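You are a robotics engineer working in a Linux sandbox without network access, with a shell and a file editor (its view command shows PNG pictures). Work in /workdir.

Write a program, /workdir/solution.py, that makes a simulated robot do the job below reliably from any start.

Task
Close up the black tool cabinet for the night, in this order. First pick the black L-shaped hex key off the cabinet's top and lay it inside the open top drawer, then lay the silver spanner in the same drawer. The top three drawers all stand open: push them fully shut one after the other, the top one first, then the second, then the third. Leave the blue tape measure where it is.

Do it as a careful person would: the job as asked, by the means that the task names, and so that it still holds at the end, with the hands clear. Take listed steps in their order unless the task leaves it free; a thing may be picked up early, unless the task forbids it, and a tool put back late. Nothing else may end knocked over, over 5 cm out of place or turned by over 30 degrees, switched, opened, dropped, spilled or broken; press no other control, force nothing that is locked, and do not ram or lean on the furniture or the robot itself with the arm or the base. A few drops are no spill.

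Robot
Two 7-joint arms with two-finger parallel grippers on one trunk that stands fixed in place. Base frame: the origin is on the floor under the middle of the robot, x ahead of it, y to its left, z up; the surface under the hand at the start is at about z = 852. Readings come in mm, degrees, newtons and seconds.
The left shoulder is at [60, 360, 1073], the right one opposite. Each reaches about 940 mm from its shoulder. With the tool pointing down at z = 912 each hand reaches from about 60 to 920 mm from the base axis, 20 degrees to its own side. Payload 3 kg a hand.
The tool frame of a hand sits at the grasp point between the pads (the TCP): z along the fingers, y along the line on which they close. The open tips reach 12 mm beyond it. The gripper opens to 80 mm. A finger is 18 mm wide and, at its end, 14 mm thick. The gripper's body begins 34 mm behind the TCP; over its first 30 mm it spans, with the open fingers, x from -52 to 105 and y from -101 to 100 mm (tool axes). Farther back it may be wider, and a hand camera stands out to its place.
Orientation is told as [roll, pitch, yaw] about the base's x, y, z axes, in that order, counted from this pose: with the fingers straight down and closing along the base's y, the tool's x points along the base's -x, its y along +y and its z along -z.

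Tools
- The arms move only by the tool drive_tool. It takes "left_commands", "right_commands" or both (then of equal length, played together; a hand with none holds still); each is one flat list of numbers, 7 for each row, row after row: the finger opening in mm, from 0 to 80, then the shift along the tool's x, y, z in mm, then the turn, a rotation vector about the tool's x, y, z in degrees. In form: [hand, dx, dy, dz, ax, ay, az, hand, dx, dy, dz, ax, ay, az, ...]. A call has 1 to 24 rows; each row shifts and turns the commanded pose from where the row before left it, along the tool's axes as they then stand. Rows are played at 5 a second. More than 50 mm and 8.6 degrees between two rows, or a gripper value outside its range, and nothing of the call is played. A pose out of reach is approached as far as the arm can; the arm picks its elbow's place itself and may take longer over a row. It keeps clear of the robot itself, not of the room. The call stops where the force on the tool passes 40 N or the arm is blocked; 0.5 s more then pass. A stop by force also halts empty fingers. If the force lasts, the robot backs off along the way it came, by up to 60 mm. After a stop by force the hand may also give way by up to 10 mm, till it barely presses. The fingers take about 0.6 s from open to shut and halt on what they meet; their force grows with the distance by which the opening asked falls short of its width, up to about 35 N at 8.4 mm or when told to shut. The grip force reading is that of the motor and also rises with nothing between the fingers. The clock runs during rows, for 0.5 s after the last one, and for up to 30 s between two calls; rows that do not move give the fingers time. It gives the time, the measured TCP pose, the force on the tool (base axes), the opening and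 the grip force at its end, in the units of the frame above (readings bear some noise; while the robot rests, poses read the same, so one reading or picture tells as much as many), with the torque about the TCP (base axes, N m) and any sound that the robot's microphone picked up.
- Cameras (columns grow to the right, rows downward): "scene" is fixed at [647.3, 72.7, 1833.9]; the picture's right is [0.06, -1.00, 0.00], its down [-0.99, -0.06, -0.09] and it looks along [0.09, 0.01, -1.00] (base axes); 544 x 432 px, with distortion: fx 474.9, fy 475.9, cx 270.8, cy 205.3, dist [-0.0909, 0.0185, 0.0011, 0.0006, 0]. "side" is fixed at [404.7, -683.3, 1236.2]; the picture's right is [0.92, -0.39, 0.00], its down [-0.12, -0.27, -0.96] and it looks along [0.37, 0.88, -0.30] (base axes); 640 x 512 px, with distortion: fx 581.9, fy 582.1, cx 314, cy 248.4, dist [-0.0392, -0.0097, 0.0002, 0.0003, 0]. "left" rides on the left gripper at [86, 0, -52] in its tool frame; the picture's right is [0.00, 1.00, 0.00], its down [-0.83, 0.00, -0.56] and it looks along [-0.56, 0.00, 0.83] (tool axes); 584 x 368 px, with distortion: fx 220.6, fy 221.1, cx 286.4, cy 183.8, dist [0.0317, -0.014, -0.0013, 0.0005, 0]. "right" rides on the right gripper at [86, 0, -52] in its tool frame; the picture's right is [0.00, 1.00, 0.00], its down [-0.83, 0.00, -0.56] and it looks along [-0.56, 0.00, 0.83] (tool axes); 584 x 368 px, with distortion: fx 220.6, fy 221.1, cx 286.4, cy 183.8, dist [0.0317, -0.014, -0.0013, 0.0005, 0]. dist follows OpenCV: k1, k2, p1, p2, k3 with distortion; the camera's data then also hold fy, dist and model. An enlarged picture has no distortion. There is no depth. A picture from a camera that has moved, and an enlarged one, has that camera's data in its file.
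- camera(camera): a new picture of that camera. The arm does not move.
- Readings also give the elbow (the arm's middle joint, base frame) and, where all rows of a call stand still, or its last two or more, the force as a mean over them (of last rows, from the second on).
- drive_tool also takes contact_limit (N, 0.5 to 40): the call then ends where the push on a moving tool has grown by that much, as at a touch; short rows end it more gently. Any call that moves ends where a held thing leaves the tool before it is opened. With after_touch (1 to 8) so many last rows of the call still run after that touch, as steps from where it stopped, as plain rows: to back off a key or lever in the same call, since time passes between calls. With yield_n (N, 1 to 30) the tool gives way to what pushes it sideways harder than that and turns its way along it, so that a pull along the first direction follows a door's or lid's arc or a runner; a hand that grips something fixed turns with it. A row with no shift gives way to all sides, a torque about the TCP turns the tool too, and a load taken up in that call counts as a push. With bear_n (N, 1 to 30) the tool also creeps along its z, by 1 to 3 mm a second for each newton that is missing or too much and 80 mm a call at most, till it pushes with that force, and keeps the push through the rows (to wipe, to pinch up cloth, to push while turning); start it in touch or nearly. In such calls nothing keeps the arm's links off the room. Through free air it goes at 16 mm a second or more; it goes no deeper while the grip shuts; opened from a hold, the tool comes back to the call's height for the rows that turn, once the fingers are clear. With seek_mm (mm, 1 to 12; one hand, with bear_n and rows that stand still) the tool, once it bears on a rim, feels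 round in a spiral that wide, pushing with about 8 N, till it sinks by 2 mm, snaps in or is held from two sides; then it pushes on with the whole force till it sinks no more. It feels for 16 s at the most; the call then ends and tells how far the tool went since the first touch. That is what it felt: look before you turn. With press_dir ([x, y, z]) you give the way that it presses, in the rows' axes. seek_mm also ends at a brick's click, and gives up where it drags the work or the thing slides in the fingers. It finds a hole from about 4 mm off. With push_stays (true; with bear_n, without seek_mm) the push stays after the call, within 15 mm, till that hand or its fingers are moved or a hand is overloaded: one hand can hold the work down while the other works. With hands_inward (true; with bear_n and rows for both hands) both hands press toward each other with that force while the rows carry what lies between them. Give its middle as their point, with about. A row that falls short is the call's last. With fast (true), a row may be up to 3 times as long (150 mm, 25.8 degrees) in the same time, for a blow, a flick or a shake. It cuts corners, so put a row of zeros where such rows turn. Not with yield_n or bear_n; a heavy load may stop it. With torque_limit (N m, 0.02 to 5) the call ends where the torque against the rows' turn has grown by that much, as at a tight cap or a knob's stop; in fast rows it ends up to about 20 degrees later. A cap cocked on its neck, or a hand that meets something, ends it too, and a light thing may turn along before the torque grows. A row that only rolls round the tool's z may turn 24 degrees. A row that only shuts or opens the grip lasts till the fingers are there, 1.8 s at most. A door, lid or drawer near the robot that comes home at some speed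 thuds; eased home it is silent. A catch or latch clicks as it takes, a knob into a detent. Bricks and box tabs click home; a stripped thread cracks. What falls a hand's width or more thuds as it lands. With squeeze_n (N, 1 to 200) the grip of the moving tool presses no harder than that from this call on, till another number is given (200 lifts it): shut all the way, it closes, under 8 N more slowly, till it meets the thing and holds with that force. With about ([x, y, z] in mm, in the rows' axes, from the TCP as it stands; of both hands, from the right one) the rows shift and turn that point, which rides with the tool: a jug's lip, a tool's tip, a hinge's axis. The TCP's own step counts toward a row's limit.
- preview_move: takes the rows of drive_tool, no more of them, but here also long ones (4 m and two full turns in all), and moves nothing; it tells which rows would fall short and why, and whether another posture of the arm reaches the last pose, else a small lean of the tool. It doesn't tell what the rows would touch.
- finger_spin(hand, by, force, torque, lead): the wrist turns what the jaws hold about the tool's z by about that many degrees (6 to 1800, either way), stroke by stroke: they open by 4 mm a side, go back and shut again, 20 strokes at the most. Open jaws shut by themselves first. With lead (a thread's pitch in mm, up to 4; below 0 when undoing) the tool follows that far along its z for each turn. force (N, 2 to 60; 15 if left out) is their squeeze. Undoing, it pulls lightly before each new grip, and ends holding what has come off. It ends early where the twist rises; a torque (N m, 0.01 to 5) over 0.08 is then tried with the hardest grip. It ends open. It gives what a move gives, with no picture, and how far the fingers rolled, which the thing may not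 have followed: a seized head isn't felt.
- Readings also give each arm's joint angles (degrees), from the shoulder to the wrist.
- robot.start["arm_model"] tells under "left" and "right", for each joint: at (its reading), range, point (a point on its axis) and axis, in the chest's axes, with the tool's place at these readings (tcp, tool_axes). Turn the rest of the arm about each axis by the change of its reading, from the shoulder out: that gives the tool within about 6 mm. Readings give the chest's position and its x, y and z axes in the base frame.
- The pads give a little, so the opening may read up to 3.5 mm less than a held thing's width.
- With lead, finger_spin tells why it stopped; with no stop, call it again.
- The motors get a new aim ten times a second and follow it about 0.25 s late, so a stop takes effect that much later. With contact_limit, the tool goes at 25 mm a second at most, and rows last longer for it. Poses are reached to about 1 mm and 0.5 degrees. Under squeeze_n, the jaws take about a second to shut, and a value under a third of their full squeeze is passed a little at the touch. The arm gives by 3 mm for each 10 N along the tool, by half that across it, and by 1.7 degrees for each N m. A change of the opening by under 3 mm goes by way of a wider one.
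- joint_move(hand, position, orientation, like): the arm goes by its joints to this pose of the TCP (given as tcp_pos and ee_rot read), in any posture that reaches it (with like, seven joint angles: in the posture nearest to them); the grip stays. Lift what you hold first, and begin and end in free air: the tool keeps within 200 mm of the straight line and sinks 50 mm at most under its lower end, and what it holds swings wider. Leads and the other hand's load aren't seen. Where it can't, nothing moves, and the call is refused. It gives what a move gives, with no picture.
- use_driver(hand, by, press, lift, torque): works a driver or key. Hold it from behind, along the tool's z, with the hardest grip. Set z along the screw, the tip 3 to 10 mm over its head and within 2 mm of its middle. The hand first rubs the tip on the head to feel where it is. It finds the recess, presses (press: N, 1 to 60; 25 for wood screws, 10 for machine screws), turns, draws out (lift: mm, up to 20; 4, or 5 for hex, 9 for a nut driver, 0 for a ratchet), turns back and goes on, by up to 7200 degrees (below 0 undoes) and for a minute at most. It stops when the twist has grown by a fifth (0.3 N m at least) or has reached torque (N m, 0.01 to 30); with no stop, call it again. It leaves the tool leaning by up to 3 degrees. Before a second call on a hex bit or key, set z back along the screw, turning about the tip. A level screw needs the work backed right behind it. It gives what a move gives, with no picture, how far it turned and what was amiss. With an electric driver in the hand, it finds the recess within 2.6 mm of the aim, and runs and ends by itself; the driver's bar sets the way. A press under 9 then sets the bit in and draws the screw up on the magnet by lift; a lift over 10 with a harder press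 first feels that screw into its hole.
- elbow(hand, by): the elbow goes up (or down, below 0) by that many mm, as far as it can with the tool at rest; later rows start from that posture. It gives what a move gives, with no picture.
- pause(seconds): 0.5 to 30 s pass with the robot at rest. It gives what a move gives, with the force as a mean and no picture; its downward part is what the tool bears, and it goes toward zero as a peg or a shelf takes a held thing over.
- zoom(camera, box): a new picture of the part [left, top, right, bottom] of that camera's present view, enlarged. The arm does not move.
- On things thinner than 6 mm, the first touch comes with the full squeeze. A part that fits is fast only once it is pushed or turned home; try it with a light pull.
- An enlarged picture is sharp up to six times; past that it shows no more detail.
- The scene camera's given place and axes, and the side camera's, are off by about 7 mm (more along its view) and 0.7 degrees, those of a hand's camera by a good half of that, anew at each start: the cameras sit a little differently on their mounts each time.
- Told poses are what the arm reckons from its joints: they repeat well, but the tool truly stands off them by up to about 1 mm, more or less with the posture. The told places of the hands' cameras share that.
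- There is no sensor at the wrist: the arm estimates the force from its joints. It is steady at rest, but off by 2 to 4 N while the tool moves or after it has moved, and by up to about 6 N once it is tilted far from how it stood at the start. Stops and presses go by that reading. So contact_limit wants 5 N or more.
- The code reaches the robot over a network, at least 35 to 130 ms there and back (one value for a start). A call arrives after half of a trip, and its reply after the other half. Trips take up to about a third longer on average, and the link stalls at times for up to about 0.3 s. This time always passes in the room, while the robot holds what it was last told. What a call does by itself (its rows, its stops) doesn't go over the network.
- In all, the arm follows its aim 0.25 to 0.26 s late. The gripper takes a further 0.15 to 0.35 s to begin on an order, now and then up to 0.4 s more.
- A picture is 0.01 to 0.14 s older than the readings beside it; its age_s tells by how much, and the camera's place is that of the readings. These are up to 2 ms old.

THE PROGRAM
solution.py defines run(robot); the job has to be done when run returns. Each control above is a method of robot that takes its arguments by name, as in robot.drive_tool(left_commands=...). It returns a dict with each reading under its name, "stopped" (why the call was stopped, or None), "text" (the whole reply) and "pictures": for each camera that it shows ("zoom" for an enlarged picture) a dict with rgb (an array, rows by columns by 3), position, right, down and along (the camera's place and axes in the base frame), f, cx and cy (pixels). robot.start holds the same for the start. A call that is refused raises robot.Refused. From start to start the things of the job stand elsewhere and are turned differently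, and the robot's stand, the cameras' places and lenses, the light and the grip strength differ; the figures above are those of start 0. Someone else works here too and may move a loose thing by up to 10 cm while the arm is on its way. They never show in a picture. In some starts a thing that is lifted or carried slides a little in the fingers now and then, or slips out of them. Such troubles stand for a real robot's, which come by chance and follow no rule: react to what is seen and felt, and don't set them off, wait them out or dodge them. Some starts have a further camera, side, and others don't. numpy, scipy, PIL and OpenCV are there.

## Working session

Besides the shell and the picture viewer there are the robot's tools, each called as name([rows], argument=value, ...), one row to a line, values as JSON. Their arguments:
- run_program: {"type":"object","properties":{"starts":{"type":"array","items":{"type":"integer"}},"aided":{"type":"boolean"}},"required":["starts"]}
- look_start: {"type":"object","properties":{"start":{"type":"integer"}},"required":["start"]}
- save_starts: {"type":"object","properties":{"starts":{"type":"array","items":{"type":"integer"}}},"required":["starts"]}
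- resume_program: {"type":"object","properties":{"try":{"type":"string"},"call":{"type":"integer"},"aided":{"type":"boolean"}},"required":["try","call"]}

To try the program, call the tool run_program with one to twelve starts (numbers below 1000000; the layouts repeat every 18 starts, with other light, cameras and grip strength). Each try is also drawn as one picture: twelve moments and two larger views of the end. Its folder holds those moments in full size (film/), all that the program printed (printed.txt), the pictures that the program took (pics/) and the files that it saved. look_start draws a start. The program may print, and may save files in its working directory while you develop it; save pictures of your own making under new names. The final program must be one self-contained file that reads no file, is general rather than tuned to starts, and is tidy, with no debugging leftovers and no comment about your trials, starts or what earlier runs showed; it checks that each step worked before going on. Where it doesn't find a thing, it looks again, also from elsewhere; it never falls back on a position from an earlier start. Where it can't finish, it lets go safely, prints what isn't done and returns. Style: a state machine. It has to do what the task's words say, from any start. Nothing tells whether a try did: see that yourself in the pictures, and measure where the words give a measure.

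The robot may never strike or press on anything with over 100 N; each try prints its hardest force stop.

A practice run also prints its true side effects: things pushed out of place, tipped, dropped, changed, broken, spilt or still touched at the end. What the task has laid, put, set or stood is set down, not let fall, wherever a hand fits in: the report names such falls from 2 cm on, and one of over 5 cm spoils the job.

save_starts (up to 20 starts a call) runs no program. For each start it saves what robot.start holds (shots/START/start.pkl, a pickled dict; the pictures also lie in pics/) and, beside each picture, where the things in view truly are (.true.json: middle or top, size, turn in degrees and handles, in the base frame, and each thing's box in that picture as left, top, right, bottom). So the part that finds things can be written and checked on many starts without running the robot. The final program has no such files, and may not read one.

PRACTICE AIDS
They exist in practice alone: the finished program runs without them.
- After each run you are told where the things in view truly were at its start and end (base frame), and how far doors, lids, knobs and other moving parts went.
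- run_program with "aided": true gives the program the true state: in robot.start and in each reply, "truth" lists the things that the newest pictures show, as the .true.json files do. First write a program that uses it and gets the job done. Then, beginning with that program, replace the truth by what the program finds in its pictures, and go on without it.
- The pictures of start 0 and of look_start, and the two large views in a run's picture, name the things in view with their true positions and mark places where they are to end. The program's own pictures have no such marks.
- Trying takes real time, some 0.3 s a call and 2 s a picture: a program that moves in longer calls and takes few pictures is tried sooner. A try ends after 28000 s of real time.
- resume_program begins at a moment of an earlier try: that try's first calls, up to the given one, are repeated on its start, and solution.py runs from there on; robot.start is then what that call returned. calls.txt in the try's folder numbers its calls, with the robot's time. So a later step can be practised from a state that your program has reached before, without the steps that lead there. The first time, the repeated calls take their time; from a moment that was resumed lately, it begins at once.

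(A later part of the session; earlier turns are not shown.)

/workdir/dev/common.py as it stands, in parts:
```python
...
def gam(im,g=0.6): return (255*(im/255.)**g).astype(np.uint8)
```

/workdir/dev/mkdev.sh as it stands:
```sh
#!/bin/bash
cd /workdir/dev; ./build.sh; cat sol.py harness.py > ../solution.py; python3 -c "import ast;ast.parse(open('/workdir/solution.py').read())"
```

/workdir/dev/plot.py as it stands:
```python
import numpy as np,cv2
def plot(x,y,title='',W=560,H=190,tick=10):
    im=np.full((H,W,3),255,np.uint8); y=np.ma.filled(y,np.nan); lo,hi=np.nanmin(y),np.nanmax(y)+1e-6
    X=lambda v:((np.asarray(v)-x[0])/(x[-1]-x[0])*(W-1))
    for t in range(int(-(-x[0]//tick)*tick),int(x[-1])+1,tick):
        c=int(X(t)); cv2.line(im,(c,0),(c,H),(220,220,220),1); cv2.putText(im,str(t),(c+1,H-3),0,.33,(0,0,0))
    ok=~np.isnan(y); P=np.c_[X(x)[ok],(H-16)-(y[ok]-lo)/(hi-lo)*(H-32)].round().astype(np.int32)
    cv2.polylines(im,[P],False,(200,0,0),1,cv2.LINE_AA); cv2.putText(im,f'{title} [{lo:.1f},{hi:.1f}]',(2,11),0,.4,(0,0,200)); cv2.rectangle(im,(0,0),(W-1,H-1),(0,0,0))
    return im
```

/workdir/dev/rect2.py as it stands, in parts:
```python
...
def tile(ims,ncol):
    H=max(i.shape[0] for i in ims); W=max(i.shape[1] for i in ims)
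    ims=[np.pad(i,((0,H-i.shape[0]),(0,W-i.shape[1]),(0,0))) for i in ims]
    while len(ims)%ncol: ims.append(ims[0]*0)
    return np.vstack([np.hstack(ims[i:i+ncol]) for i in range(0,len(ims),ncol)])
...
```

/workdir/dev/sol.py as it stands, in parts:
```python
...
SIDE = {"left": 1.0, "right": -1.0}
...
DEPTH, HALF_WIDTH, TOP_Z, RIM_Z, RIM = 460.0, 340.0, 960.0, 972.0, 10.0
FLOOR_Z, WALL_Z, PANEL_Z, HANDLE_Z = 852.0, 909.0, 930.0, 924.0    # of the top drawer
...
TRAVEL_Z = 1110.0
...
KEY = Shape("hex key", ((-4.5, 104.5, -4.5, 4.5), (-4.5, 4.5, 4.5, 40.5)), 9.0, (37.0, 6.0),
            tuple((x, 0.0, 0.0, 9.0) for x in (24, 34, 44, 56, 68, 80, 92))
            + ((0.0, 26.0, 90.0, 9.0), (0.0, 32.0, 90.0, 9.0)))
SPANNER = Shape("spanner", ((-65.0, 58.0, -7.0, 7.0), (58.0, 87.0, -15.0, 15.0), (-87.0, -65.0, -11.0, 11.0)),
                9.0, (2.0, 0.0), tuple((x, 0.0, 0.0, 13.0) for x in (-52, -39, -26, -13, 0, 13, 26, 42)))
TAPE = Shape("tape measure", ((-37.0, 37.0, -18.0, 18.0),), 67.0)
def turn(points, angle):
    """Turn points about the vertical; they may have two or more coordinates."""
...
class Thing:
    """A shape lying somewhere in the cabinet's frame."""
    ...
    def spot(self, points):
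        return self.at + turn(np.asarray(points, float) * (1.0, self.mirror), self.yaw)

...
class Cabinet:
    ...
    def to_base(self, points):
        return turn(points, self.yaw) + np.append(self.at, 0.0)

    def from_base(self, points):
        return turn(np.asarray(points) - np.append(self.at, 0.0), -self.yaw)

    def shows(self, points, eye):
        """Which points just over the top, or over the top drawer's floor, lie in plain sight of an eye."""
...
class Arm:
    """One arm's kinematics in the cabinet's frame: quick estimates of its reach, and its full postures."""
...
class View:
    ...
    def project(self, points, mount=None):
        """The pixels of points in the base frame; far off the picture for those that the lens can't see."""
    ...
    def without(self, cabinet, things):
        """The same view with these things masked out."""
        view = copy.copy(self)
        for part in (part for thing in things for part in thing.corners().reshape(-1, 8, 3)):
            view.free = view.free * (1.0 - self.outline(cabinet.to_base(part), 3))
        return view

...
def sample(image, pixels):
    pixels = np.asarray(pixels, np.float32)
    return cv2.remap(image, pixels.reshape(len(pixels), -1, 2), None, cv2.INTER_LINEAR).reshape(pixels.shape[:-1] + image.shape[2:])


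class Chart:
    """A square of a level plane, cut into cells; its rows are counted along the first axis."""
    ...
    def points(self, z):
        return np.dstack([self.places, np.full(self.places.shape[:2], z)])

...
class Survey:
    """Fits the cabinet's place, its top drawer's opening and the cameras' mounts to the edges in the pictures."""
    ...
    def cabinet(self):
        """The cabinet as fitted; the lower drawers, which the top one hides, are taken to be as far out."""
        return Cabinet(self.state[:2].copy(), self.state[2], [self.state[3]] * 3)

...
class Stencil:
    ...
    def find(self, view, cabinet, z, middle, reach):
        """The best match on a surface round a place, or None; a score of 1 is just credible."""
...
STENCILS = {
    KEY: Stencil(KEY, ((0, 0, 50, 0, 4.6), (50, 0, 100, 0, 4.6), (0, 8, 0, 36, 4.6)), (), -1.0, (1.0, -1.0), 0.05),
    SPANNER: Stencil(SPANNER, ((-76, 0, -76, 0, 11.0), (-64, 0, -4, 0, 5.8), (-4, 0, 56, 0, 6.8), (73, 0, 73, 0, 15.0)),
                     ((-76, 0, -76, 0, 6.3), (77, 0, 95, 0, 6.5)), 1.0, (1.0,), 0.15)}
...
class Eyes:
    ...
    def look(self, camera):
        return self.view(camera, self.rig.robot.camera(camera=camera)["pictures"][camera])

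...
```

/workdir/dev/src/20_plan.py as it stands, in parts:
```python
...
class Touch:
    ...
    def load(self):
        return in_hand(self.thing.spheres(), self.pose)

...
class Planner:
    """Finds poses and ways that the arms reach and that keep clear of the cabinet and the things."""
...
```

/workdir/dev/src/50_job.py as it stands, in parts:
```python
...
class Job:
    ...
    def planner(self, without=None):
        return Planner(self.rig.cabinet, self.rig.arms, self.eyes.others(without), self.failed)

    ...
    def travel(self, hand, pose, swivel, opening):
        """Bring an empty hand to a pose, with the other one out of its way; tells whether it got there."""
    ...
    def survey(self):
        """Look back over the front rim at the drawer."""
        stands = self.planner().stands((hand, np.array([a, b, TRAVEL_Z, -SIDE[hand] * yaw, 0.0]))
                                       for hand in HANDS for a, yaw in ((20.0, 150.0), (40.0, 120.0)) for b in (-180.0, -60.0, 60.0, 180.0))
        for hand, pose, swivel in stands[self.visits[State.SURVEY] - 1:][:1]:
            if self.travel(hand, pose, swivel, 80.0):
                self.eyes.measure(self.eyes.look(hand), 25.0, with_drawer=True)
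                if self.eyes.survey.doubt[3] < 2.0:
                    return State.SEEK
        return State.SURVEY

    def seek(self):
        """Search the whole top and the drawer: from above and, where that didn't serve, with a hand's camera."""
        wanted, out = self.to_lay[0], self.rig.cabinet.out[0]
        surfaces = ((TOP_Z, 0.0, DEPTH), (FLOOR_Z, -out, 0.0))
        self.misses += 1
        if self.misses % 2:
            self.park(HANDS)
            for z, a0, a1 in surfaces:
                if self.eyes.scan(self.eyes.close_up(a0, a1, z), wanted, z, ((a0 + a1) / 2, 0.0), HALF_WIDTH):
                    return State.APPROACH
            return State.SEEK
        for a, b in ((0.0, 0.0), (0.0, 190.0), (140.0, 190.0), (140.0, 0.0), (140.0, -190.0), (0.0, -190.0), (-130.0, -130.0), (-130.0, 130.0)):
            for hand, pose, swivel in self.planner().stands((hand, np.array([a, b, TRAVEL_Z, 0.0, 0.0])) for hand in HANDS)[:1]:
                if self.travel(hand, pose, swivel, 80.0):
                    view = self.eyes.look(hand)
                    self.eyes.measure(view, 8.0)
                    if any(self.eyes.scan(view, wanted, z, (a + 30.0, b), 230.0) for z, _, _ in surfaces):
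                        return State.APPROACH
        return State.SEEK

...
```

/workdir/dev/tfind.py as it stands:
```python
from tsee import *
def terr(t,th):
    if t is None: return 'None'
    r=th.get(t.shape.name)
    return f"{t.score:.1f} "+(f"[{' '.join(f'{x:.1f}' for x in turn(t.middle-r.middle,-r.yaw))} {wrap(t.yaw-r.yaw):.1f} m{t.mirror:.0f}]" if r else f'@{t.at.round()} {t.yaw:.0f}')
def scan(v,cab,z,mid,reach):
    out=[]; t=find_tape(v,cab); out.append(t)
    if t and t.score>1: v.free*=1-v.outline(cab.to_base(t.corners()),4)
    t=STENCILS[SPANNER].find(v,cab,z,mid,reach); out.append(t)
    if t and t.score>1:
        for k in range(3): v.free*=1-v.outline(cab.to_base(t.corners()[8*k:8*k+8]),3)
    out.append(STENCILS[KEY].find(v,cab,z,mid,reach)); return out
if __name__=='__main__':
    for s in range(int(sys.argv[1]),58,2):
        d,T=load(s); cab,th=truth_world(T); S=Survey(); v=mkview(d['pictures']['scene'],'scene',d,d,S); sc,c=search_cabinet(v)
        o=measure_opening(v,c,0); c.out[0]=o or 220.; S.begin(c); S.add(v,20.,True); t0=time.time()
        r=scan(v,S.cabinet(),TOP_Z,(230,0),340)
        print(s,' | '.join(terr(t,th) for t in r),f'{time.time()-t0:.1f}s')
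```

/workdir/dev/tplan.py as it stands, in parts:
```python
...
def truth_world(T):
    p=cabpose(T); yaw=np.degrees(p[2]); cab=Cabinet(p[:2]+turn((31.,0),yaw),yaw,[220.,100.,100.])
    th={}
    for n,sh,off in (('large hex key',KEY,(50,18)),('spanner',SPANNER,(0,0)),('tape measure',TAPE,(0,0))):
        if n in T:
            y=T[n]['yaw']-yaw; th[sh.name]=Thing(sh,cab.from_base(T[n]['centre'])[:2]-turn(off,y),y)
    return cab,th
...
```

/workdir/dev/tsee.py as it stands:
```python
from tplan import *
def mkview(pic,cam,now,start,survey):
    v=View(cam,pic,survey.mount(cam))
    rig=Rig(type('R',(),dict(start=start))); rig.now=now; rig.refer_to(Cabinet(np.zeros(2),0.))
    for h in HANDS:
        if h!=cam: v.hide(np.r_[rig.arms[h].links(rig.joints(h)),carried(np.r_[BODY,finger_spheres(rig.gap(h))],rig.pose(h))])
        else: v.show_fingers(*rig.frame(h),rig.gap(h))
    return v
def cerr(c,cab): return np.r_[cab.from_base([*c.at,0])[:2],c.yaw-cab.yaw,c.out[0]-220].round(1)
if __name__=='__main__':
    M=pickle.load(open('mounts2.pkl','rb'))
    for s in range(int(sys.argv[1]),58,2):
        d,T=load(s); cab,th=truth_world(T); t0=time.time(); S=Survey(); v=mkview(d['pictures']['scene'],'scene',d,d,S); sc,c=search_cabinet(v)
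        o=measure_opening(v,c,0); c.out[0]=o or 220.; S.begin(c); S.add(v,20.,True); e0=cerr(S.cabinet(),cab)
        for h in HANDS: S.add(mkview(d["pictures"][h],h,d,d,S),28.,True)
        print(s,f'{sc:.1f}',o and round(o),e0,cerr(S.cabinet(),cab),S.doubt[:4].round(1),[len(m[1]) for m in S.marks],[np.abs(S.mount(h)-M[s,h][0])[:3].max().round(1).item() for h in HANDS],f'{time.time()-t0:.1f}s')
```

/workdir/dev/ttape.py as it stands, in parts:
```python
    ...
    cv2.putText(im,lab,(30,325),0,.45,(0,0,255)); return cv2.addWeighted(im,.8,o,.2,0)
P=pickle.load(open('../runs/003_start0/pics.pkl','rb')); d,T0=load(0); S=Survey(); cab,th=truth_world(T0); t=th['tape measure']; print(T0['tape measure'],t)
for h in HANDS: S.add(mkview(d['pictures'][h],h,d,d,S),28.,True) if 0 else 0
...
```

```bash
cd /workdir/dev; python3 - <<'E'
p='src/50_job.py'; s=open(p).read()
s=s.replace('''        stands = self.planner().stands((hand, np.array([a, b, TRAVEL_Z, -SIDE[hand] * yaw, 0.0]))
                                       for hand in HANDS for a, yaw in ((20.0, 150.0), (40.0, 120.0)) for b in (-180.0, -60.0, 60.0, 180.0))
''','''        stands = self.planner().stands((hand, np.array([a, b, TRAVEL_Z - 10.0, -SIDE[hand] * yaw, 0.0])) for hand in HANDS
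                                       for a, yaw in ((0.0, 155.0), (30.0, 125.0)) for b in (-240.0, -150.0, -50.0, 50.0, 150.0, 240.0))
''')
old=s[s.index("        for a, b in ((0.0, 0.0), (0.0, 190.0)"):s.index("                if self.travel(hand, pose, swivel, 80.0):\n                    view = self.eyes.look(hand)")]
new='''        for a, b in ((130.0, 190.0), (130.0, 0.0), (130.0, -190.0), (-130.0, -150.0), (-130.0, 150.0)):
            stands = (stand for back in (0.0, 60.0, 120.0) for stand in self.planner().stands(
                (hand, np.array([a - back, b, TRAVEL_Z + 20.0, yaw, 34.0])) for hand in HANDS for yaw in (135.0, 180.0, 225.0)))
            for hand, pose, swivel in itertools.islice(stands, 1):
'''
s=s.replace(old,new).replace("(a + 30.0, b), 230.0)","(a + 50.0, b), 260.0)")
open(p,'w').write(s)
E
./mkdev.sh
cat > tstand.py <<'E'
from tplan import *
for s in range(18):
    d,T=load(s); cab,th=truth_world(T); cab.out=[220.]*3; arms={h:Arm(h,d,cab) for h in HANDS}; P=Planner(cab,arms,[]); t0=time.time()
    st=P.stands((hand, np.array([a, b, TRAVEL_Z - 10.0, -SIDE[hand] * yaw, 0.0])) for hand in HANDS
                                       for a, yaw in ((0.0, 155.0), (30.0, 125.0)) for b in (-240.0, -150.0, -50.0, 50.0, 150.0, 240.0))
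    L=[]
    for a, b in ((130.0, 190.0), (130.0, 0.0), (130.0, -190.0), (-130.0, -150.0), (-130.0, 150.0)):
            stands = (stand for back in (0.0, 60.0, 120.0) for stand in P.stands(
                (hand, np.array([a - back, b, TRAVEL_Z + 20.0, yaw, 34.0])) for hand in HANDS for yaw in (135.0, 180.0, 225.0)))
            x=next(stands,None); L.append(x and f'{x[0][0]}{x[1][0]:.0f},{x[1][3]:.0f}')
    print(s,round(cab.yaw),len(st),st[0],L)
E
python3 tstand.py
```

```text
0 45 6 ('left', array([  30.,  240., 1100., -125.,    0.]), 0.0) ['l130,-180', 'l130,-225', None, 'r-130,135', 'l-130,-180']
1 0 10 ('left', array([  30.,  240., 1100., -125.,    0.]), 0.0) ['l130,-135', 'l130,-180', 'r130,180', 'r-130,135', 'l-130,-135']
2 0 14 ('right', array([  30., -240., 1100.,  125.,    0.]), 0.0) ['l130,-180', 'r130,180', 'r130,135', 'l-130,-180', 'l-130,-135']
3 0 6 ('left', array([  30.,  240., 1100., -125.,    0.]), 0.0) ['l130,-180', 'l10,-180', 'r130,180', 'r-130,135', 'l-130,-135']
4 0 14 ('left', array([  30.,  240., 1100., -125.,    0.]), 0.0) ['l130,-180', 'l130,-180', 'r130,180', 'l-130,-180', 'r-130,180']
5 -45 12 ('right', array([  30.,  240., 1100.,  125.,    0.]), 0.0) ['r130,135', 'r130,135', 'r130,135', 'l-190,-180', 'r-130,135']
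6 45 11 ('left', array([  30.,  -50., 1100., -125.,    0.]), 0.0) ['l130,-135', 'l130,-135', 'l130,-180', 'l-130,-180', 'l-130,-135']
7 -45 11 ('right', array([  30.,   50., 1100.,  125.,    0.]), 0.0) ['r130,180', 'r130,135', 'r130,135', 'r-130,135', 'r-130,180']
8 45 8 ('left', array([  30.,   50., 1100., -125.,    0.]), 0.0) ['l130,-135', 'l130,-225', 'l130,-225', 'l-130,-225', 'l-130,-135']
9 0 14 ('left', array([  30.,  240., 1100., -125.,    0.]), 0.0) ['l130,-180', 'l130,-180', 'r130,180', 'l-130,-180', 'r-130,180']
10 0 10 ('right', array([  30., -240., 1100.,  125.,    0.]), 0.0) ['l130,-180', 'r130,180', 'r130,135', 'r-130,135', 'l-130,-135']
11 0 14 ('left', array([  30.,  240., 1100., -125.,    0.]), 0.0) ['l130,-180', 'l130,-180', 'r130,180', 'l-130,-180', 'r-130,180']
12 0 14 ('right', array([  30., -240., 1100.,  125.,    0.]), 0.0) ['l130,-180', 'r130,180', 'r130,135', 'l-130,-180', 'l-130,-135']
13 0 14 ('left', array([  30.,  240., 1100., -125.,    0.]), 0.0) ['l130,-135', 'l130,-180', 'r130,180', 'l-130,-180', 'r-130,180']
14 0 14 ('left', array([  30.,  240., 1100., -125.,    0.]), 0.0) ['l130,-180', 'l130,-180', 'r130,180', 'l-130,-180', 'r-130,180']
15 0 10 ('right', array([  30., -150., 1100.,  125.,    0.]), 0.0) ['l130,-180', 'r130,180', 'r130,135', 'r-130,135', 'l-130,-135']
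16 0 10 ('left', array([  30.,  240., 1100., -125.,    0.]), 0.0) ['l130,-135', 'l70,-180', 'r130,135', 'r-130,135', 'l-130,-135']
17 -45 11 ('right', array([  30.,   50., 1100.,  125.,    0.]), 0.0) ['r130,180', 'r130,135', 'r130,135', 'r-130,135', 'r-130,180']
```

run_program(starts=[1], aided=true)

```text
start 1: the program ran to its end; ended at 259 s after 156 calls; force stops 3, the hardest at 56 N; side effects: none; picture: runs/006_start1/film.png
truly, at the start (base frame, mm): large hex key middle [855.0, 169.0, 965.0], turned -53.0 degrees; top tool cabinet drawer inside top [731.0, 50.0, 852.0], turned -90.0 degrees; spanner middle [812.0, -130.0, 964.0], turned 68.0 degrees; top tool cabinet drawer middle [641.0, 50.0, 872.0], slid to 220.0 (shut 0.0, open 375.0); second tool cabinet drawer middle [761.0, 50.0, 779.0], slid to 100.0 (shut 0.0, open 375.0); third tool cabinet drawer middle [761.0, 50.0, 685.0], slid to 100.0 (shut 0.0, open 375.0)
truly, at the end (base frame, mm): large hex key middle [901.0, 176.0, 857.0], turned -30.0 degrees; top tool cabinet drawer inside top [951.0, 50.0, 852.0], turned -90.0 degrees; spanner middle [859.0, -110.0, 856.0], turned 43.0 degrees; top tool cabinet drawer middle [861.0, 50.0, 872.0], slid to -0.0 (shut 0.0, open 375.0); second tool cabinet drawer middle [861.0, 50.0, 779.0], slid to -0.0 (shut 0.0, open 375.0); third tool cabinet drawer middle [777.0, 50.0, 685.0], slid to 84.3 (shut 0.0, open 375.0)
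truly, parts that move: top tool cabinet drawer slides from 0 (shut) to 375 (open) mm: 220 at the start, -0 to 220 on the way, -0 at the end; second tool cabinet drawer slides from 0 (shut) to 375 (open) mm: 100 at the start, -0 to 100 on the way, -0 at the end; third tool cabinet drawer slides from 0 (shut) to 375 (open) mm: 100 at the start, 84.3 to 100 on the way, 84.3 at the end; fourth tool cabinet drawer slides from 0 (shut) to 375 (open) mm: 0 at the start, 0 to 0 on the way, 0 at the end; fifth tool cabinet drawer slides from 0 (shut) to 375 (open) mm: 0 at the start, 0 to 0 on the way, 0 at the end
 1, the hardest at 50 N']
  #143 t241 l J p[-88.5 50.0 1014.9 -0.1 -35.1] F[2 1 0] g0.0 q[41 10 -19 126 -40 16 59] dq[-1 -0 1 -0 -1 -0 1]  ['stops so far: 1, the hardest at 50 N']
  #144 t242 l J p[-88.5 50.0 920.5 0.0 -34.9] F[2 0 -0] g0.0 q[64 26 -41 129 -16 0 46] dq[-0 -0 0 0 0 -0 -0]  ['stops so far: 1, the hardest at 50 N']
  #145 t244 l J p[-89.1 49.5 824.2 0.0 -35.0] F[3 -1 0] g0.0 q[59 40 -31 126 12 -10 26] dq[1 0 -2 0 -6 0 6]  ['stops so far: 1, the hardest at 50 N']
  #146 t246 l J p[-79.5 49.4 758.7 0.8 -36.8] F[4 3 1] g4.4 q[55 52 -28 120 7 -16 36] dq[0 -3 1 1 8 1 -8] stopped (left hand): the force on the tool passed its limit at 56 N (the readings are from after the stop); the commanded pose is now the measured one ['stops so far: 2, the hardest at 56 N', 'stopped (left hand): the force on the tool passed its limit at 56 N (the readings are from after the stop); the commanded pose is now the measured one']
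== SHUT t246 call146
  #147 pic12 camera scene
  OPENING 2 12.0
  #148 t248 l J p[-81.0 64.7 758.9 3.3 -37.0] F[1 1 4] g0.4 q[55 51 -29 121 8 -17 37] dq[3 -2 3 -4 6 2 -9] stopped (left hand): the force on the tool passed its limit at 40 N (the readings are from after the stop); the commanded pose is now the measured one ['stops so far: 3, the hardest at 56 N', 'stopped (left hand): the force on the tool passed its limit at 40 N (the readings are from after the stop); the commanded pose is now the measured one']
== SHUT t248 call148
  #149 pic13 camera scene
  OPENING 2 12.0
== GIVE_UP t248 call149
  #150 t250 l J p[-130.0 133.8 833.1 7.9 -31.1] F[3 -0 1] g0.0 q[58 32 -35 138 7 -10 32] dq[1 0 -3 0 -11 -0 10]  ['stops so far: 3, the hardest at 56 N']
  #151 t252 l J p[-178.9 202.7 907.1 12.0 -24.5] F[3 -1 -1] g0.0 q[35 6 -27 147 -49 7 68] dq[0 0 -0 0 0 -0 -1]  ['stops so far: 3, the hardest at 56 N']
  #152 t254 l J p[-228.5 271.7 980.9 16.7 -18.6] F[1 1 1] g0.0 q[-1 -16 6 157 -13 22 34] dq[-0 -0 0 0 0 -0 -0]  ['stops so far: 3, the hardest at 56 N']
  #153 t255 l J p[-277.2 340.4 1055.6 21.3 -12.6] F[0 1 1] g0.0 q[-5 -32 2 156 -4 44 20] dq[-0 -0 0 0 -0 -0 0]  ['stops so far: 3, the hardest at 56 N']
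  #154 t257 l J p[-326.4 409.7 1129.6 25.7 -6.3] F[1 0 -0] g0.0 q[-16 -40 -0 149 -1 66 10] dq[0 0 -0 -0 -0 -0 0]  ['stops so far: 3, the hardest at 56 N']
  #155 t258 l J p[-375.5 478.9 1202.7 29.9 -0.2] F[2 -1 -1] g0.0 q[-29 -40 -1 136 -0 84 0] dq[1 -0 -1 0 -0 -0 0]  ['stops so far: 3, the hardest at 56 N']
Not done: the third drawer isn't shut.
```

```bash
cd /workdir/runs/006_start1; ls; sed "s/\['stops so far.*//; s/the readings are from after.*//" printed.txt | cut -c1-190 | head -215
```

```text
calls.txt
film
film.png
pics
pics.pkl
printed.txt
solution.py
== LOCATE t0 call0
  #1 t3 l J p[-153.1 273.0 1171.4 8.7 -0.1] F[0 1 0] g79.9 q[3 -9 -1 114 -0 75 10] dq[1 -0 -1 0 -0 -0 -0]  
  #2 t5 l J p[-225.8 333.4 1181.5 16.4 -0.1] F[-0 0 0] g79.9 q[-5 -22 -0 125 -0 76 10] dq[0 0 -0 0 -0 -0 0]  
  #3 t6 l J p[-298.7 395.2 1192.6 23.9 -0.2] F[-0 1 1] g79.9 q[-16 -32 -0 132 0 80 6] dq[0 -0 -0 0 0 -0 0]  
  #4 t8 l J p[-373.1 457.2 1203.0 31.6 0.0] F[1 -1 0] g79.9 q[-29 -40 -0 136 -0 84 0] dq[1 0 -0 -0 -0 0 0]  
  #6 t10 r J p[-223.4 -344.5 1165.0 -5.9 0.0] F[-0 0 0] g79.9 q[9 -23 2 129 1 74 18] dq[-2 -0 2 0 1 -0 -1]  
  #7 t12 r J p[-262.9 -429.4 1177.4 -13.3 0.0] F[-2 1 2] g79.9 q[-0 -32 0 134 0 78 15] dq[-0 0 0 -0 0 -0 -0]  
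  #8 t14 r J p[-304.3 -515.5 1190.1 -20.8 -0.2] F[0 1 -1] g79.9 q[-14 -38 -0 137 0 81 8] dq[0 -0 -0 0 -0 -0 0]  
  #9 t15 r J p[-345.7 -601.3 1203.3 -28.7 -0.2] F[-1 2 0] g79.9 q[-29 -40 -1 136 -0 84 1] dq[1 -0 -1 0 -0 -0 1]  
  #11 pic0 camera scene
  OPENING 0 205.0
  CAB [-0.8 11.7 -0.7 0.0] doubt [7.3 8.8 0.6 3.0] [56] [0.0 -0.3 -7.4 0.1 0.0 -0.0]
== SURVEY t16 call11
  #12 t20 l J p[-297.6 419.2 1183.1 -0.5 0.0] F[0 1 0] g79.9 q[-19 -30 0 132 0 78 -20] dq[-0 -0 0 -0 0 0 -0]  
  #13 t21 l J p[-216.4 373.7 1161.8 -31.8 -0.0] F[-0 -0 -0] g79.9 q[-10 -17 1 124 0 74 -42] dq[-1 -0 1 0 0 0 -0]  
  #14 t23 l J p[-134.1 328.6 1141.3 -63.0 0.2] F[0 0 1] g79.9 q[-5 -4 2 113 -0 71 -67] dq[-2 -0 2 0 -0 -0 -0]  
  #15 t24 l J p[-52.1 284.6 1121.0 -93.8 0.0] F[1 1 0] g79.9 q[-3 11 4 97 -1 72 -93] dq[-4 -0 5 0 -1 -0 1]  
  #16 t26 l J p[29.8 240.2 1099.9 -125.3 -0.1] F[0 -0 1] g79.9 q[4 28 1 75 -0 77 -121] dq[-1 -0 1 0 -0 -0 -0]  
  #18 pic1 camera left
  CAB [-2.2 3.0 -0.5 0.7] doubt [1.7 5.8 0.3 1.7] [19, 19] [-0.5 -0.1 4.1 0.2 -0.1 0.1]
== SEEK t27 call18
  #19 t28 l J p[-50.8 294.6 1120.0 -93.8 0.0] F[0 1 1] g79.9 q[4 11 -3 97 1 72 -94] dq[3 -0 -3 0 1 0 -0]  
  #20 t31 l J p[-130.6 338.5 1141.4 -63.0 0.2] F[0 0 1] g79.9 q[3 -4 -6 112 -1 71 -67] dq[6 0 -6 -0 -1 0 0]  
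  #21 t32 l J p[-212.3 383.7 1161.3 -31.7 -0.3] F[2 -1 2] g79.9 q[-9 -17 -0 124 0 73 -42] dq[1 0 -0 0 -0 -0 0]  
  #22 t34 l J p[-294.2 428.7 1183.0 -0.7 0.0] F[1 -1 1] g79.9 q[-17 -30 -1 132 -1 78 -19] dq[2 0 -1 -0 -1 -0 1]  
  #23 t35 l J p[-376.7 472.9 1203.4 30.8 -0.2] F[1 -0 1] g79.9 q[-30 -40 0 136 0 84 0] dq[0 -0 0 0 0 -0 0]  
  #25 pic2 zoom scene
  FIND tape measure s1.5 [248 -81] 180 z960 err[5.9 -0.9] -0.5
  FIND spanner s3.4 [82 -179] 68 z960 err[1.0 5.3] -0.5
  FIND hex key s3.6 [82 144] 307 z960 err[1.1 -1.1] -0.4
== APPROACH t36 call25
  PLAN pick left [103 117 973 -53 -10] sw0.0 open35.0 cost22 -> [-76 120 865 -30 -10] n3 1.2s
  #26 t41 l J p[-282.3 403.7 1176.6 14.0 -2.0] F[2 0 0] g79.9 q[-15 -30 0 133 0 75 -1] dq[-0 -0 0 -0 0 0 -0]  
  #27 t42 l J p[-187.6 334.4 1150.5 -2.7 -4.2] F[1 -0 1] g79.9 q[-4 -16 0 126 1 67 -7] dq[-0 -0 0 0 0 -0 0]  
  #28 t44 l J p[-93.1 265.4 1124.1 -19.7 -5.9] F[0 1 0] g79.9 q[0 -0 3 112 2 62 -17] dq[-3 0 3 -0 -0 0 0]  
  #29 t45 l J p[1.1 196.7 1097.5 -36.1 -8.0] F[1 -0 -0] g79.9 q[6 18 2 92 4 63 -29] dq[-1 0 1 -0 -0 0 0]  
  #30 t47 l J p[94.6 127.6 1070.7 -53.0 -10.0] F[1 0 1] g79.9 q[10 43 3 57 4 73 -42] dq[-1 -0 2 1 -2 -0 1]  
== AIM t48 call31
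  #32 pic3 camera left
  CAB [0.1 1.0 -0.1 1.0] doubt [0.8 3.1 0.2 1.3] [24, 18] [-0.5 0.3 3.8 0.3 0.0 0.0]
  FIND tape measure s1.5 [254 -82] 190 z960 err[-2.9 1.1] 9.9
  FIND spanner s0.2 [219 188] 81 z960 err[392.5 11.9] 12.4
  FIND hex key s2.6 [77 150] 311 z960 err[-5.4 1.2] 4.1
  PLAN pick left [99 125 973 -49 -10] sw0.0 open35.0 cost21 -> [-76 120 865 -30 -10] n3 0.7s
  #34 t52 l 3 p[93.0 129.2 1071.9 -53.3 -10.0] F[1 0 -0] g34.8 q[10 43 3 57 4 73 -42]   
  #35 t55 l 10 p[99.9 124.5 996.7 -48.8 -9.8] F[0 0 1] g34.8 q[11 46 3 62 5 64 -38]   
  #37 pic4 camera left
  HAS_LEFT False hex key s2.6 [77 150] 311 z960 err[-5.4 1.2] 4.1
== PINCH t56 call37
  #38 t58 l 5 p[99.1 124.2 977.1 -48.8 -10.0] F[1 -1 2] g34.8 q[11 46 3 65 4 61 -38]   
  #39 t60 l 14 p[99.1 124.9 973.7 -48.9 -10.2] F[1 -0 2] g34.8 q[10 47 3 65 5 60 -39]  stopped in row 11 (left hand): the force on the tool changed by as much as was asked; the commanded pos
  TOUCH 0.4 F[0.6 -0.2 1.6]
  #41 t62 l 1 p[99.7 124.4 974.5 -48.8 -10.2] F[1 0 1] g34.8 q[10 47 3 64 5 61 -39]   
  #42 t64 l 3 p[99.7 124.3 974.5 -48.8 -10.0] F[2 -0 1] g8.1 q[11 47 3 65 4 60 -38]   
== CARRY t65 call43
  #44 t67 l 6 p[99.2 124.5 1005.2 -48.8 -9.8] F[0 0 -0] g8.1 q[10 46 3 61 4 65 -38]   
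  #45 t69 l J p[10.6 121.6 1005.4 -39.5 -9.7] F[2 0 0] g8.1 q[13 26 1 94 4 51 -28] dq[0 -0 -0 -0 -0 0 0]  
  #46 t71 l J p[-76.4 119.7 1004.7 -30.0 -9.9] F[1 0 -0] g8.1 q[17 12 0 116 3 42 -15] dq[0 0 -0 -0 -0 0 0]  
== LAY t72 call47
  #48 t76 l 17 p[-76.2 119.9 937.6 -30.0 -9.9] F[1 -0 -0] g8.1 q[17 18 1 118 3 34 -15]   
  #49 t80 l 17 p[-76.1 119.8 870.4 -30.0 -9.9] F[1 0 1] g8.1 q[16 25 1 119 4 26 -16]   
  #50 t83 l 16 p[-75.5 119.9 866.5 -30.0 -10.0] F[1 1 2] g8.1 q[16 26 2 119 4 26 -16]  stopped in row 10 (left hand): the force on the tool changed by as much as was asked; the commanded pos
  TOUCH 1.2 F[1.0 1.2 1.3]
  #52 t85 l 1 p[-75.6 119.7 867.2 -30.0 -9.9] F[1 2 1] g8.1 q[16 26 1 119 4 26 -16]   
  #53 t86 l 3 p[-75.7 119.5 867.1 -30.0 -9.9] F[0 1 1] g31.1 q[16 26 1 119 4 26 -16]   
  #54 t90 l 14 p[-77.5 119.9 1004.9 -30.0 -9.9] F[1 1 -1] g31.1 q[16 12 1 116 3 42 -15]   
  #55 t92 l 3 p[-77.3 119.7 1005.3 -30.0 -10.3] F[1 -0 0] g79.9 q[16 12 1 116 3 42 -15]   
== CONFIRM t93 call56
  #57 pic5 camera left
  FIND hex key s4.1 [-95 131] 330 z852 err[7.3 0.5] 0.3
== APPROACH t93 call57
  PLAN pick right [82 -179 973 68 -10] sw0.0 open39.0 cost23 -> [-90 -160 865 42 -10] n3 0.7s
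  #58 t96 l J p[-136.5 191.0 1044.6 -18.2 -8.4] F[2 -0 1] g79.9 q[14 -3 -2 128 1 46 -7] dq[2 0 -1 0 -0 -0 -0]  
  #59 t97 l J p[-196.3 262.7 1084.1 -6.1 -6.2] F[2 -1 1] g79.9 q[6 -16 -0 136 -0 54 -1] dq[0 0 -0 -0 -0 -0 -0]  
  #60 t98 l J p[-256.5 335.1 1123.9 6.0 -4.3] F[0 -0 -0] g79.9 q[-4 -28 -0 140 0 64 2] dq[-0 -0 -0 0 0 -0 -0]  
  #61 t99 l J p[-316.5 406.4 1164.0 18.0 -2.1] F[1 0 1] g79.9 q[-15 -36 -0 140 -0 74 3] dq[0 -0 -0 -0 -0 0 0]  
  #62 t100 l J p[-375.0 478.1 1202.9 30.2 -0.1] F[1 0 0] g79.9 q[-29 -40 -1 136 -0 84 0] dq[1 0 -1 -0 -0 -0 0]  
  #64 t104 r J p[-297.6 -515.8 1180.7 -13.9 -1.7] F[1 1 -1] g79.9 q[-15 -33 -0 135 -0 76 -1] dq[1 0 -0 -0 -0 0 1]  
  #65 t105 r J p[-222.8 -452.6 1158.9 2.8 -3.3] F[-2 1 -0] g79.9 q[-5 -22 -0 130 0 69 -8] dq[0 0 -0 -0 0 0 -0]  
  #66 t107 r J p[-147.5 -386.8 1136.3 18.9 -4.9] F[-2 1 0] g79.9 q[0 -10 2 121 2 64 -18] dq[-3 0 2 -0 0 0 -0]  
  #67 t108 r J p[-72.8 -321.7 1114.2 35.5 -6.4] F[0 0 -1] g79.9 q[3 5 5 108 3 62 -29] dq[-4 0 4 -0 -0 0 0]  
  #68 t109 r J p[2.5 -257.1 1092.6 51.8 -8.2] F[-0 1 -1] g79.9 q[10 21 2 89 5 64 -42] dq[-0 0 0 -0 -0 0 -0]  
  #69 t111 r J p[77.0 -191.8 1070.7 67.9 -9.9] F[-0 1 -0] g79.9 q[13 43 3 57 6 74 -54] dq[-1 -0 1 1 -1 -0 1]  
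== AIM t112 call70
  #71 pic6 camera right
  CAB [0.1 0.6 -0.1 1.0] doubt [0.6 2.7 0.2 1.3] [25, 16] [0.5 -0.8 2.2 -0.3 -0.1 0.0]
  FIND None
  FIND spanner s3.2 [84 -180] 67 z960 err[0.9 -0.2] -0.6
  PLAN pick right [84 -180 973 67 -10] sw0.0 open39.0 cost24 -> [-90 -160 865 42 -10] n3 0.4s
  #73 t116 r 3 p[76.8 -191.7 1070.5 67.8 -9.9] F[0 -0 -2] g39.2 q[13 43 3 57 6 74 -54]   
  #74 t118 r 9 p[83.3 -178.5 998.2 67.9 -9.9] F[0 3 -0] g39.2 q[14 47 3 60 6 67 -54]   
  #76 pic7 camera right
  HAS_LEFT False spanner s3.2 [84 -180] 67 z960 err[0.9 -0.2] -0.6
== PINCH t119 call76
  #77 t121 r 6 p[84.4 -179.3 977.0 67.4 -9.9] F[-1 1 -1] g39.2 q[14 47 3 63 6 64 -54]   
  #78 t124 r 14 p[84.1 -179.9 973.8 67.3 -10.3] F[0 2 -0] g39.2 q[13 47 3 63 6 63 -54]  stopped in row 11 (right hand): the force on the tool changed by as much as was asked; the commanded p
  TOUCH 0.4 F[-0.1 2.1 -0.8]
  #80 t126 r 1 p[83.9 -179.5 975.0 67.3 -10.3] F[-1 2 0] g39.2 q[13 47 3 63 6 63 -54]   
  #81 t128 r 3 p[83.9 -179.4 975.0 67.3 -9.8] F[-1 2 0] g12.6 q[14 48 3 62 6 64 -54]   
== CARRY t129 call82
  #83 t131 r 6 p[83.4 -180.1 1005.1 67.8 -10.3] F[-1 2 -1] g12.6 q[13 46 4 61 6 67 -54]   
  #84 t133 r J p[-3.7 -169.8 1004.9 55.0 -10.2] F[1 2 -2] g12.6 q[17 27 2 93 7 52 -40] dq[0 0 -0 -0 0 0 -0]  
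  #85 t134 r J p[-90.6 -160.4 1005.7 41.8 -9.8] F[-0 2 -2] g12.6 q[22 14 1 114 4 44 -22] dq[1 -0 -1 -0 0 0 0]  
== LAY t135 call86
  #87 t139 r 18 p[-90.2 -160.5 935.3 41.9 -10.2] F[0 0 0] g12.6 q[22 19 1 116 5 34 -23]   
  #88 t144 r 17 p[-90.4 -160.4 870.3 41.9 -10.2] F[0 0 -0] g12.6 q[21 26 2 117 5 27 -23]   
  #89 t146 r 16 p[-90.2 -160.2 867.1 41.9 -10.1] F[-0 1 -0] g12.6 q[21 27 2 117 5 27 -23]  stopped in row 10 (right hand): the force on the tool changed by as much as was asked; the commande
  TOUCH 1.7 F[-1.6 1.1 1.1]
  #91 t148 r 1 p[-90.0 -160.1 867.3 41.9 -10.2] F[-0 2 -2] g12.6 q[21 27 2 117 5 27 -23]   
  #92 t150 r 3 p[-90.0 -160.1 867.4 42.4 -10.2] F[-0 1 -1] g34.8 q[21 27 2 117 5 27 -24]   
  #93 t153 r 14 p[-90.3 -160.9 1006.0 41.9 -10.1] F[-1 3 2] g34.8 q[21 13 2 114 4 44 -22]   
  #94 t155 r 3 p[-90.3 -160.8 1005.7 41.9 -10.1] F[-1 2 2] g79.9 q[21 13 2 114 4 44 -22]   
== CONFIRM t156 call95
  #96 pic8 camera right
  FIND spanner s2.3 [-92 -161] 43 z852 err[-0.4 0.6] -0.0
  FIND hex key s2.2 [-195 -132] 90 z852 err[-8.4 -254.0] 119.9
== SHUT t156 call96
  #97 t160 r 3 p[-90.3 -160.8 1005.7 41.9 -10.1] F[-1 1 1] g0.0 q[21 13 2 114 4 44 -22]   
  #98 t161 r J p[-160.1 -90.4 1040.9 27.8 -7.0] F[-1 1 -1] g0.0 q[29 7 4 116 -1 50 6] dq[-4 -0 4 0 -1 -0 1]  
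  #99 t162 r J p[-228.6 -19.9 1075.0 14.0 -3.3] F[-0 1 -2] g0.0 q[35 6 8 112 -3 60 30] dq[-8 0 8 -0 -1 0 1]  
  #100 t164 r J p[-298.0 50.1 1109.7 -0.3 -0.1] F[1 0 -1] g0.0 q[49 6 3 105 -1 69 52] dq[-3 0 3 -0 -1 0 1]  
  #101 t165 r J p[-297.4 49.4 1013.6 0.1 -17.5] F[1 1 0] g0.0 q[51 7 2 122 -21 43 68] dq[-6 -0 6 0 -1 0 1]  
  #102 t167 r J p[-298.0 50.0 917.0 -0.1 -34.9] F[-0 3 1] g0.0 q[76 17 -23 127 -55 27 103] dq[-2 -0 2 -0 -1 0 0]  
  #105 t178 r 17 p[-67.8 50.5 915.9 0.0 -34.8] F[-5 3 -2] g0.0 q[51 39 -14 95 -35 24 71]   
  #106 t183 r 22 p[-47.7 50.2 917.5 -0.1 -35.3] F[-2 2 -0] g0.0 q[49 41 -14 92 -34 25 69]  stopped in row 20 (right hand): the force on the tool changed by as much as was asked; the commande
  #108 t186 r 6 p[-117.3 49.7 917.2 0.0 -35.5] F[1 3 -2] g0.0 q[57 33 -18 105 -40 22 79]   
== SHUT t187 call109
  #110 pic9 camera scene
  OPENING 1 101.63088396642937
  #111 t189 r J p[-179.1 149.5 916.2 -0.2 -35.5] F[-2 -0 -0] g0.0 q[62 38 -12 95 -41 33 86] dq[0 0 -0 0 0 0 0]  
  #112 t191 r J p[-179.0 150.0 820.7 -0.2 -45.1] F[-2 3 -1] g0.0 q[89 59 -44 96 -18 15 86] dq[0 0 -0 0 1 -0 -0]  
  #115 t197 r 9 p[-68.4 150.8 817.9 0.2 -54.5] F[-6 3 1] g0.0 q[78 73 -48 76 -18 15 87]   
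  #116 t202 r 22 p[-48.7 148.8 818.4 -0.3 -55.0] F[-2 -0 -1] g0.0 q[75 75 -48 71 -17 16 86]  stopped in row 20 (right hand): the force on the tool changed by as much as was asked; the comman
  #118 t205 r 6 p[-118.0 148.6 818.3 -0.3 -54.9] F[-1 2 0] g0.0 q[88 71 -52 87 -18 13 92]   
== SHUT t206 call119
  #120 pic10 camera scene
  OPENING 2 12.0
  #121 t208 r J p[-87.9 152.2 758.6 -0.3 -47.2] F[-4 -1 4] g0.0 q[74 75 -41 73 -16 17 84] dq[3 -2 -4 3 2 -0 -1] stopped (right hand): the force on the tool passed its limit at 50 N (
== SHUT t208 call121
  #122 pic11 camera scene
  OPENING 2 12.0
  #123 t210 r J p[-106.2 134.6 846.7 -0.2 -35.4] F[-1 0 -1] g0.0 q[54 51 -10 83 -41 29 83] dq[0 -0 -0 0 0 -0 -0]  
  #124 t212 r J p[-124.0 116.9 933.8 -0.5 -23.5] F[-1 1 1] g0.0 q[51 39 -6 88 -22 40 63] dq[-0 0 0 -0 -0 0 0]  
  #125 t213 r J p[-141.2 99.5 1022.3 -0.2 -12.0] F[1 2 0] g0.0 q[47 31 -2 84 -9 57 51] dq[-1 -0 1 -0 -1 0 0]  
  #126 t214 r J p[-159.3 82.5 1109.5 -0.4 -0.0] F[0 1 -1] g0.0 q[43 30 2 70 -1 80 45] dq[-1 0 2 -0 -1 0 1]  
  #127 t216 r J p[-194.9 -28.5 1125.9 -5.1 -0.2] F[-1 1 -1] g0.0 q[39 9 -0 99 0 72 44] dq[0 -0 -0 0 -0 -0 -0]  
  #128 t218 r J p[-230.6 -138.9 1140.9 -10.3 0.0] F[-0 1 -2] g0.0 q[35 -8 -3 117 -0 71 43] dq[3 0 -3 -0 -0 -0 0]  
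  #129 t220 r J p[-266.4 -248.8 1156.4 -15.1 -0.2] F[1 1 -1] g0.0 q[21 -23 0 130 0 73 37] dq[-1 0 0 0 0 -0 -0]  
  #130 t222 r J p[-302.3 -360.3 1171.8 -19.9 -0.2] F[-0 1 -0] g0.0 q[7 -35 0 137 0 78 28] dq[-1 -0 0 0 0 -0 -0]  
  #131 t223 r J p[-338.2 -470.7 1187.8 -25.1 -0.1] F[-1 -2 -1] g0.0 q[-10 -41 -0 139 0 82 15] dq[0 -0 -0 0 0 -0 0]  
  #132 t224 r J p[-373.9 -581.9 1203.1 -29.8 -0.1] F[0 1 -0] g0.0 q[-29 -40 -1 136 -0 84 0] dq[1 -0 -1 0 -0 -0 0]  
  #134 t228 l 3 p[-375.3 478.4 1202.8 30.1 -0.1] F[1 1 1] g0.0 q[-29 -40 -1 136 -0 84 0]   
  #135 t228 l J p[-375.3 478.4 1202.8 30.1 -0.1] F[1 1 1] g0.0 q[-29 -40 -1 136 -0 84 0] dq[1 0 -1 -0 -0 0 0]  
  #136 t229 l J p[-375.3 478.4 1202.8 30.1 -0.1] F[1 1 1] g0.0 q[-29 -40 -1 136 -0 84 0] dq[1 -0 -1 0 -0 -0 0]  
  #137 t231 l J p[-318.3 392.9 1184.0 23.9 0.0] F[0 1 -0] g0.0 q[-13 -36 -0 136 -0 80 10] dq[0 0 -0 0 -0 0 -0]  
  #138 t233 l J p[-260.7 306.6 1165.4 18.3 -0.1] F[0 1 2] g0.0 q[0 -27 0 132 -0 75 18] dq[-0 -0 0 0 -0 0 0]  
  #139 t234 l J p[-203.7 221.5 1147.3 12.0 0.1] F[-0 0 1] g0.0 q[10 -15 0 124 0 71 22] dq[-1 0 1 -0 0 0 -0]  
  #140 t236 l J p[-146.4 136.4 1128.6 6.1 -0.2] F[1 1 2] g0.0 q[14 -2 5 112 0 70 24] dq[-5 -0 5 0 0 -0 0]  
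  #141 t237 l J p[-88.5 50.4 1109.6 0.0 0.3] F[-0 1 1] g0.0 q[24 14 0 94 -0 72 24] dq[-0 0 0 -0 -0 0 0]  
  #142 t240 l J p[-88.6 50.0 1109.9 0.0 -35.1] F[3 -0 -1] g0.0 q[28 1 -3 122 -31 28 49] dq[-0 0 0 0 -0 -0 0]  
  #143 t241 l J p[-88.5 50.0 1014.9 -0.1 -35.1] F[2 1 0] g0.0 q[41 10 -19 126 -40 16 59] dq[-1 -0 1 -0 -1 -0 1]  
  #144 t242 l J p[-88.5 50.0 920.5 0.0 -34.9] F[2 0 -0] g0.0 q[64 26 -41 129 -16 0 46] dq[-0 -0 0 0 0 -0 -0]  
  #145 t244 l J p[-89.1 49.5 824.2 0.0 -35.0] F[3 -1 0] g0.0 q[59 40 -31 126 12 -10 26] dq[1 0 -2 0 -6 0 6]  
  #146 t246 l J p[-79.5 49.4 758.7 0.8 -36.8] F[4 3 1] g4.4 q[55 52 -28 120 7 -16 36] dq[0 -3 1 1 8 1 -8] stopped (left hand): the force on the tool passed its limit at 56 N (
== SHUT t246 call146
  #147 pic12 camera scene
  OPENING 2 12.0
  #148 t248 l J p[-81.0 64.7 758.9 3.3 -37.0] F[1 1 4] g0.4 q[55 51 -29 121 8 -17 37] dq[3 -2 3 -4 6 2 -9] stopped (left hand): the force on the tool passed its limit at 40 N (
== SHUT t248 call148
  #149 pic13 camera scene
  OPENING 2 12.0
== GIVE_UP t248 call149
  #150 t250 l J p[-130.0 133.8 833.1 7.9 -31.1] F[3 -0 1] g0.0 q[58 32 -35 138 7 -10 32] dq[1 0 -3 0 -11 -0 10]  
  #151 t252 l J p[-178.9 202.7 907.1 12.0 -24.5] F[3 -1 -1] g0.0 q[35 6 -27 147 -49 7 68] dq[0 0 -0 0 0 -0 -1]  
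  #152 t254 l J p[-228.5 271.7 980.9 16.7 -18.6] F[1 1 1] g0.0 q[-1 -16 6 157 -13 22 34] dq[-0 -0 0 0 0 -0 -0]  
  #153 t255 l J p[-277.2 340.4 1055.6 21.3 -12.6] F[0 1 1] g0.0 q[-5 -32 2 156 -4 44 20] dq[-0 -0 0 0 -0 -0 0]  
  #154 t257 l J p[-326.4 409.7 1129.6 25.7 -6.3] F[1 0 -0] g0.0 q[-16 -40 -0 149 -1 66 10] dq[0 0 -0 -0 -0 -0 0]  
  #155 t258 l J p[-375.5 478.9 1202.7 29.9 -0.2] F[2 -1 -1] g0.0 q[-29 -40 -1 136 -0 84 0] dq[1 -0 -1 0 -0 -0 0]  
Not done: the third drawer isn't shut.
```

```bash
cd /workdir/dev; cat > rl.py <<'E'
from tfind import *
from rect2 import tile
from plot import plot
import glob
class Run:
    def __init__(s,name):
        s.dir=glob.glob(f'/workdir/runs/*{name}*')[0] if not name.startswith('/') else name
        D=pickle.load(open(s.dir+'/pics.pkl','rb')); s.start=D['start']; s.P=D['pics']
    def get(s,i,final=False):
        e=s.P[i]; S=Survey(); S.state[:]=(s.P[min(i+1,len(s.P)-1)] if not final else s.P[-1])['state']; cab=S.cabinet(); cab.out=list(e['out'])
        v=mkview(e['pic'],e['cam'],e['now'],s.start,S); th={}
        for n,sh,off in (('large hex key',KEY,(50,18)),('spanner',SPANNER,(0,0)),('tape measure',TAPE,(0,0))):
            if n in e['T']:
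                r=e['T'][n]; y=r['yaw']-cab.yaw; th[sh.name]=Thing(sh,cab.from_base(r['centre'])[:2]-turn(off,y),y,TOP_Z if r['centre'][2]>930 else FLOOR_Z)
        return e,v,cab,th
def pic(v,k=1,lab=''):
    im=cv2.resize(gam(v.rgb,.6)[:,:,::-1],None,fx=k,fy=k,interpolation=cv2.INTER_CUBIC); cv2.putText(im,lab,(3,14),0,.5,(0,255,255)); return im
def patch(v,cab,mid,z,reach=110,cell=.6,things=(),lab=''):
    ch=Chart(mid,reach,cell); px=v.project(cab.to_base(ch.points(z+5.))); im=gam(sample(v.rgb,px),.5)[:,:,::-1].copy()
    kn=(sample(v.free,px)>.99)&cab.shows(ch.points(z+5.),cab.from_base(v.position)); im[~kn,0]=np.minimum(255,im[~kn,0].astype(int)+50)
    for t,col in things:
        if t is None: continue
        for x0,x1,y0,y1 in t.shape.parts:
            P=((t.spot([(x0,y0),(x1,y0),(x1,y1),(x0,y1)])-ch.places[0,0])/cell)[:,::-1]
            for p in P: cv2.circle(im,tuple(np.round(p).astype(int)),2,col,-1)
    cv2.putText(im,lab,(3,14),0,.45,(0,255,255)); return im
if __name__=='__main__':
    R=Run(sys.argv[1]); cv2.imwrite('m1.png',tile([pic(R.get(int(i))[1],1,f"{i} {R.P[int(i)]['tag']}") for i in sys.argv[2:]],3))
E
cat > t1.py <<'E'
from rl import *
R=Run('006_'); ims=[]
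for i in (1,9,10): ims.append(pic(R.get(i)[1],1,str(i)))
for i,z in ((3,TOP_Z),(4,TOP_Z),(8,FLOOR_Z)):
    e,v,cab,th=R.get(i); t=th['hex key']; mid=t.middle if i!=8 else (-150,-130); f=STENCILS[KEY].find(v.without(cab,[th['spanner']]),cab,z,mid,130)
    ims.append(patch(v,cab,mid,z,110,.5,[(t,(0,255,0)),(f,(0,0,255))],terr(f,th)))
cv2.imwrite('m1.png',tile(ims,3))
E
python3 t1.py
```

```text
(no output)
```

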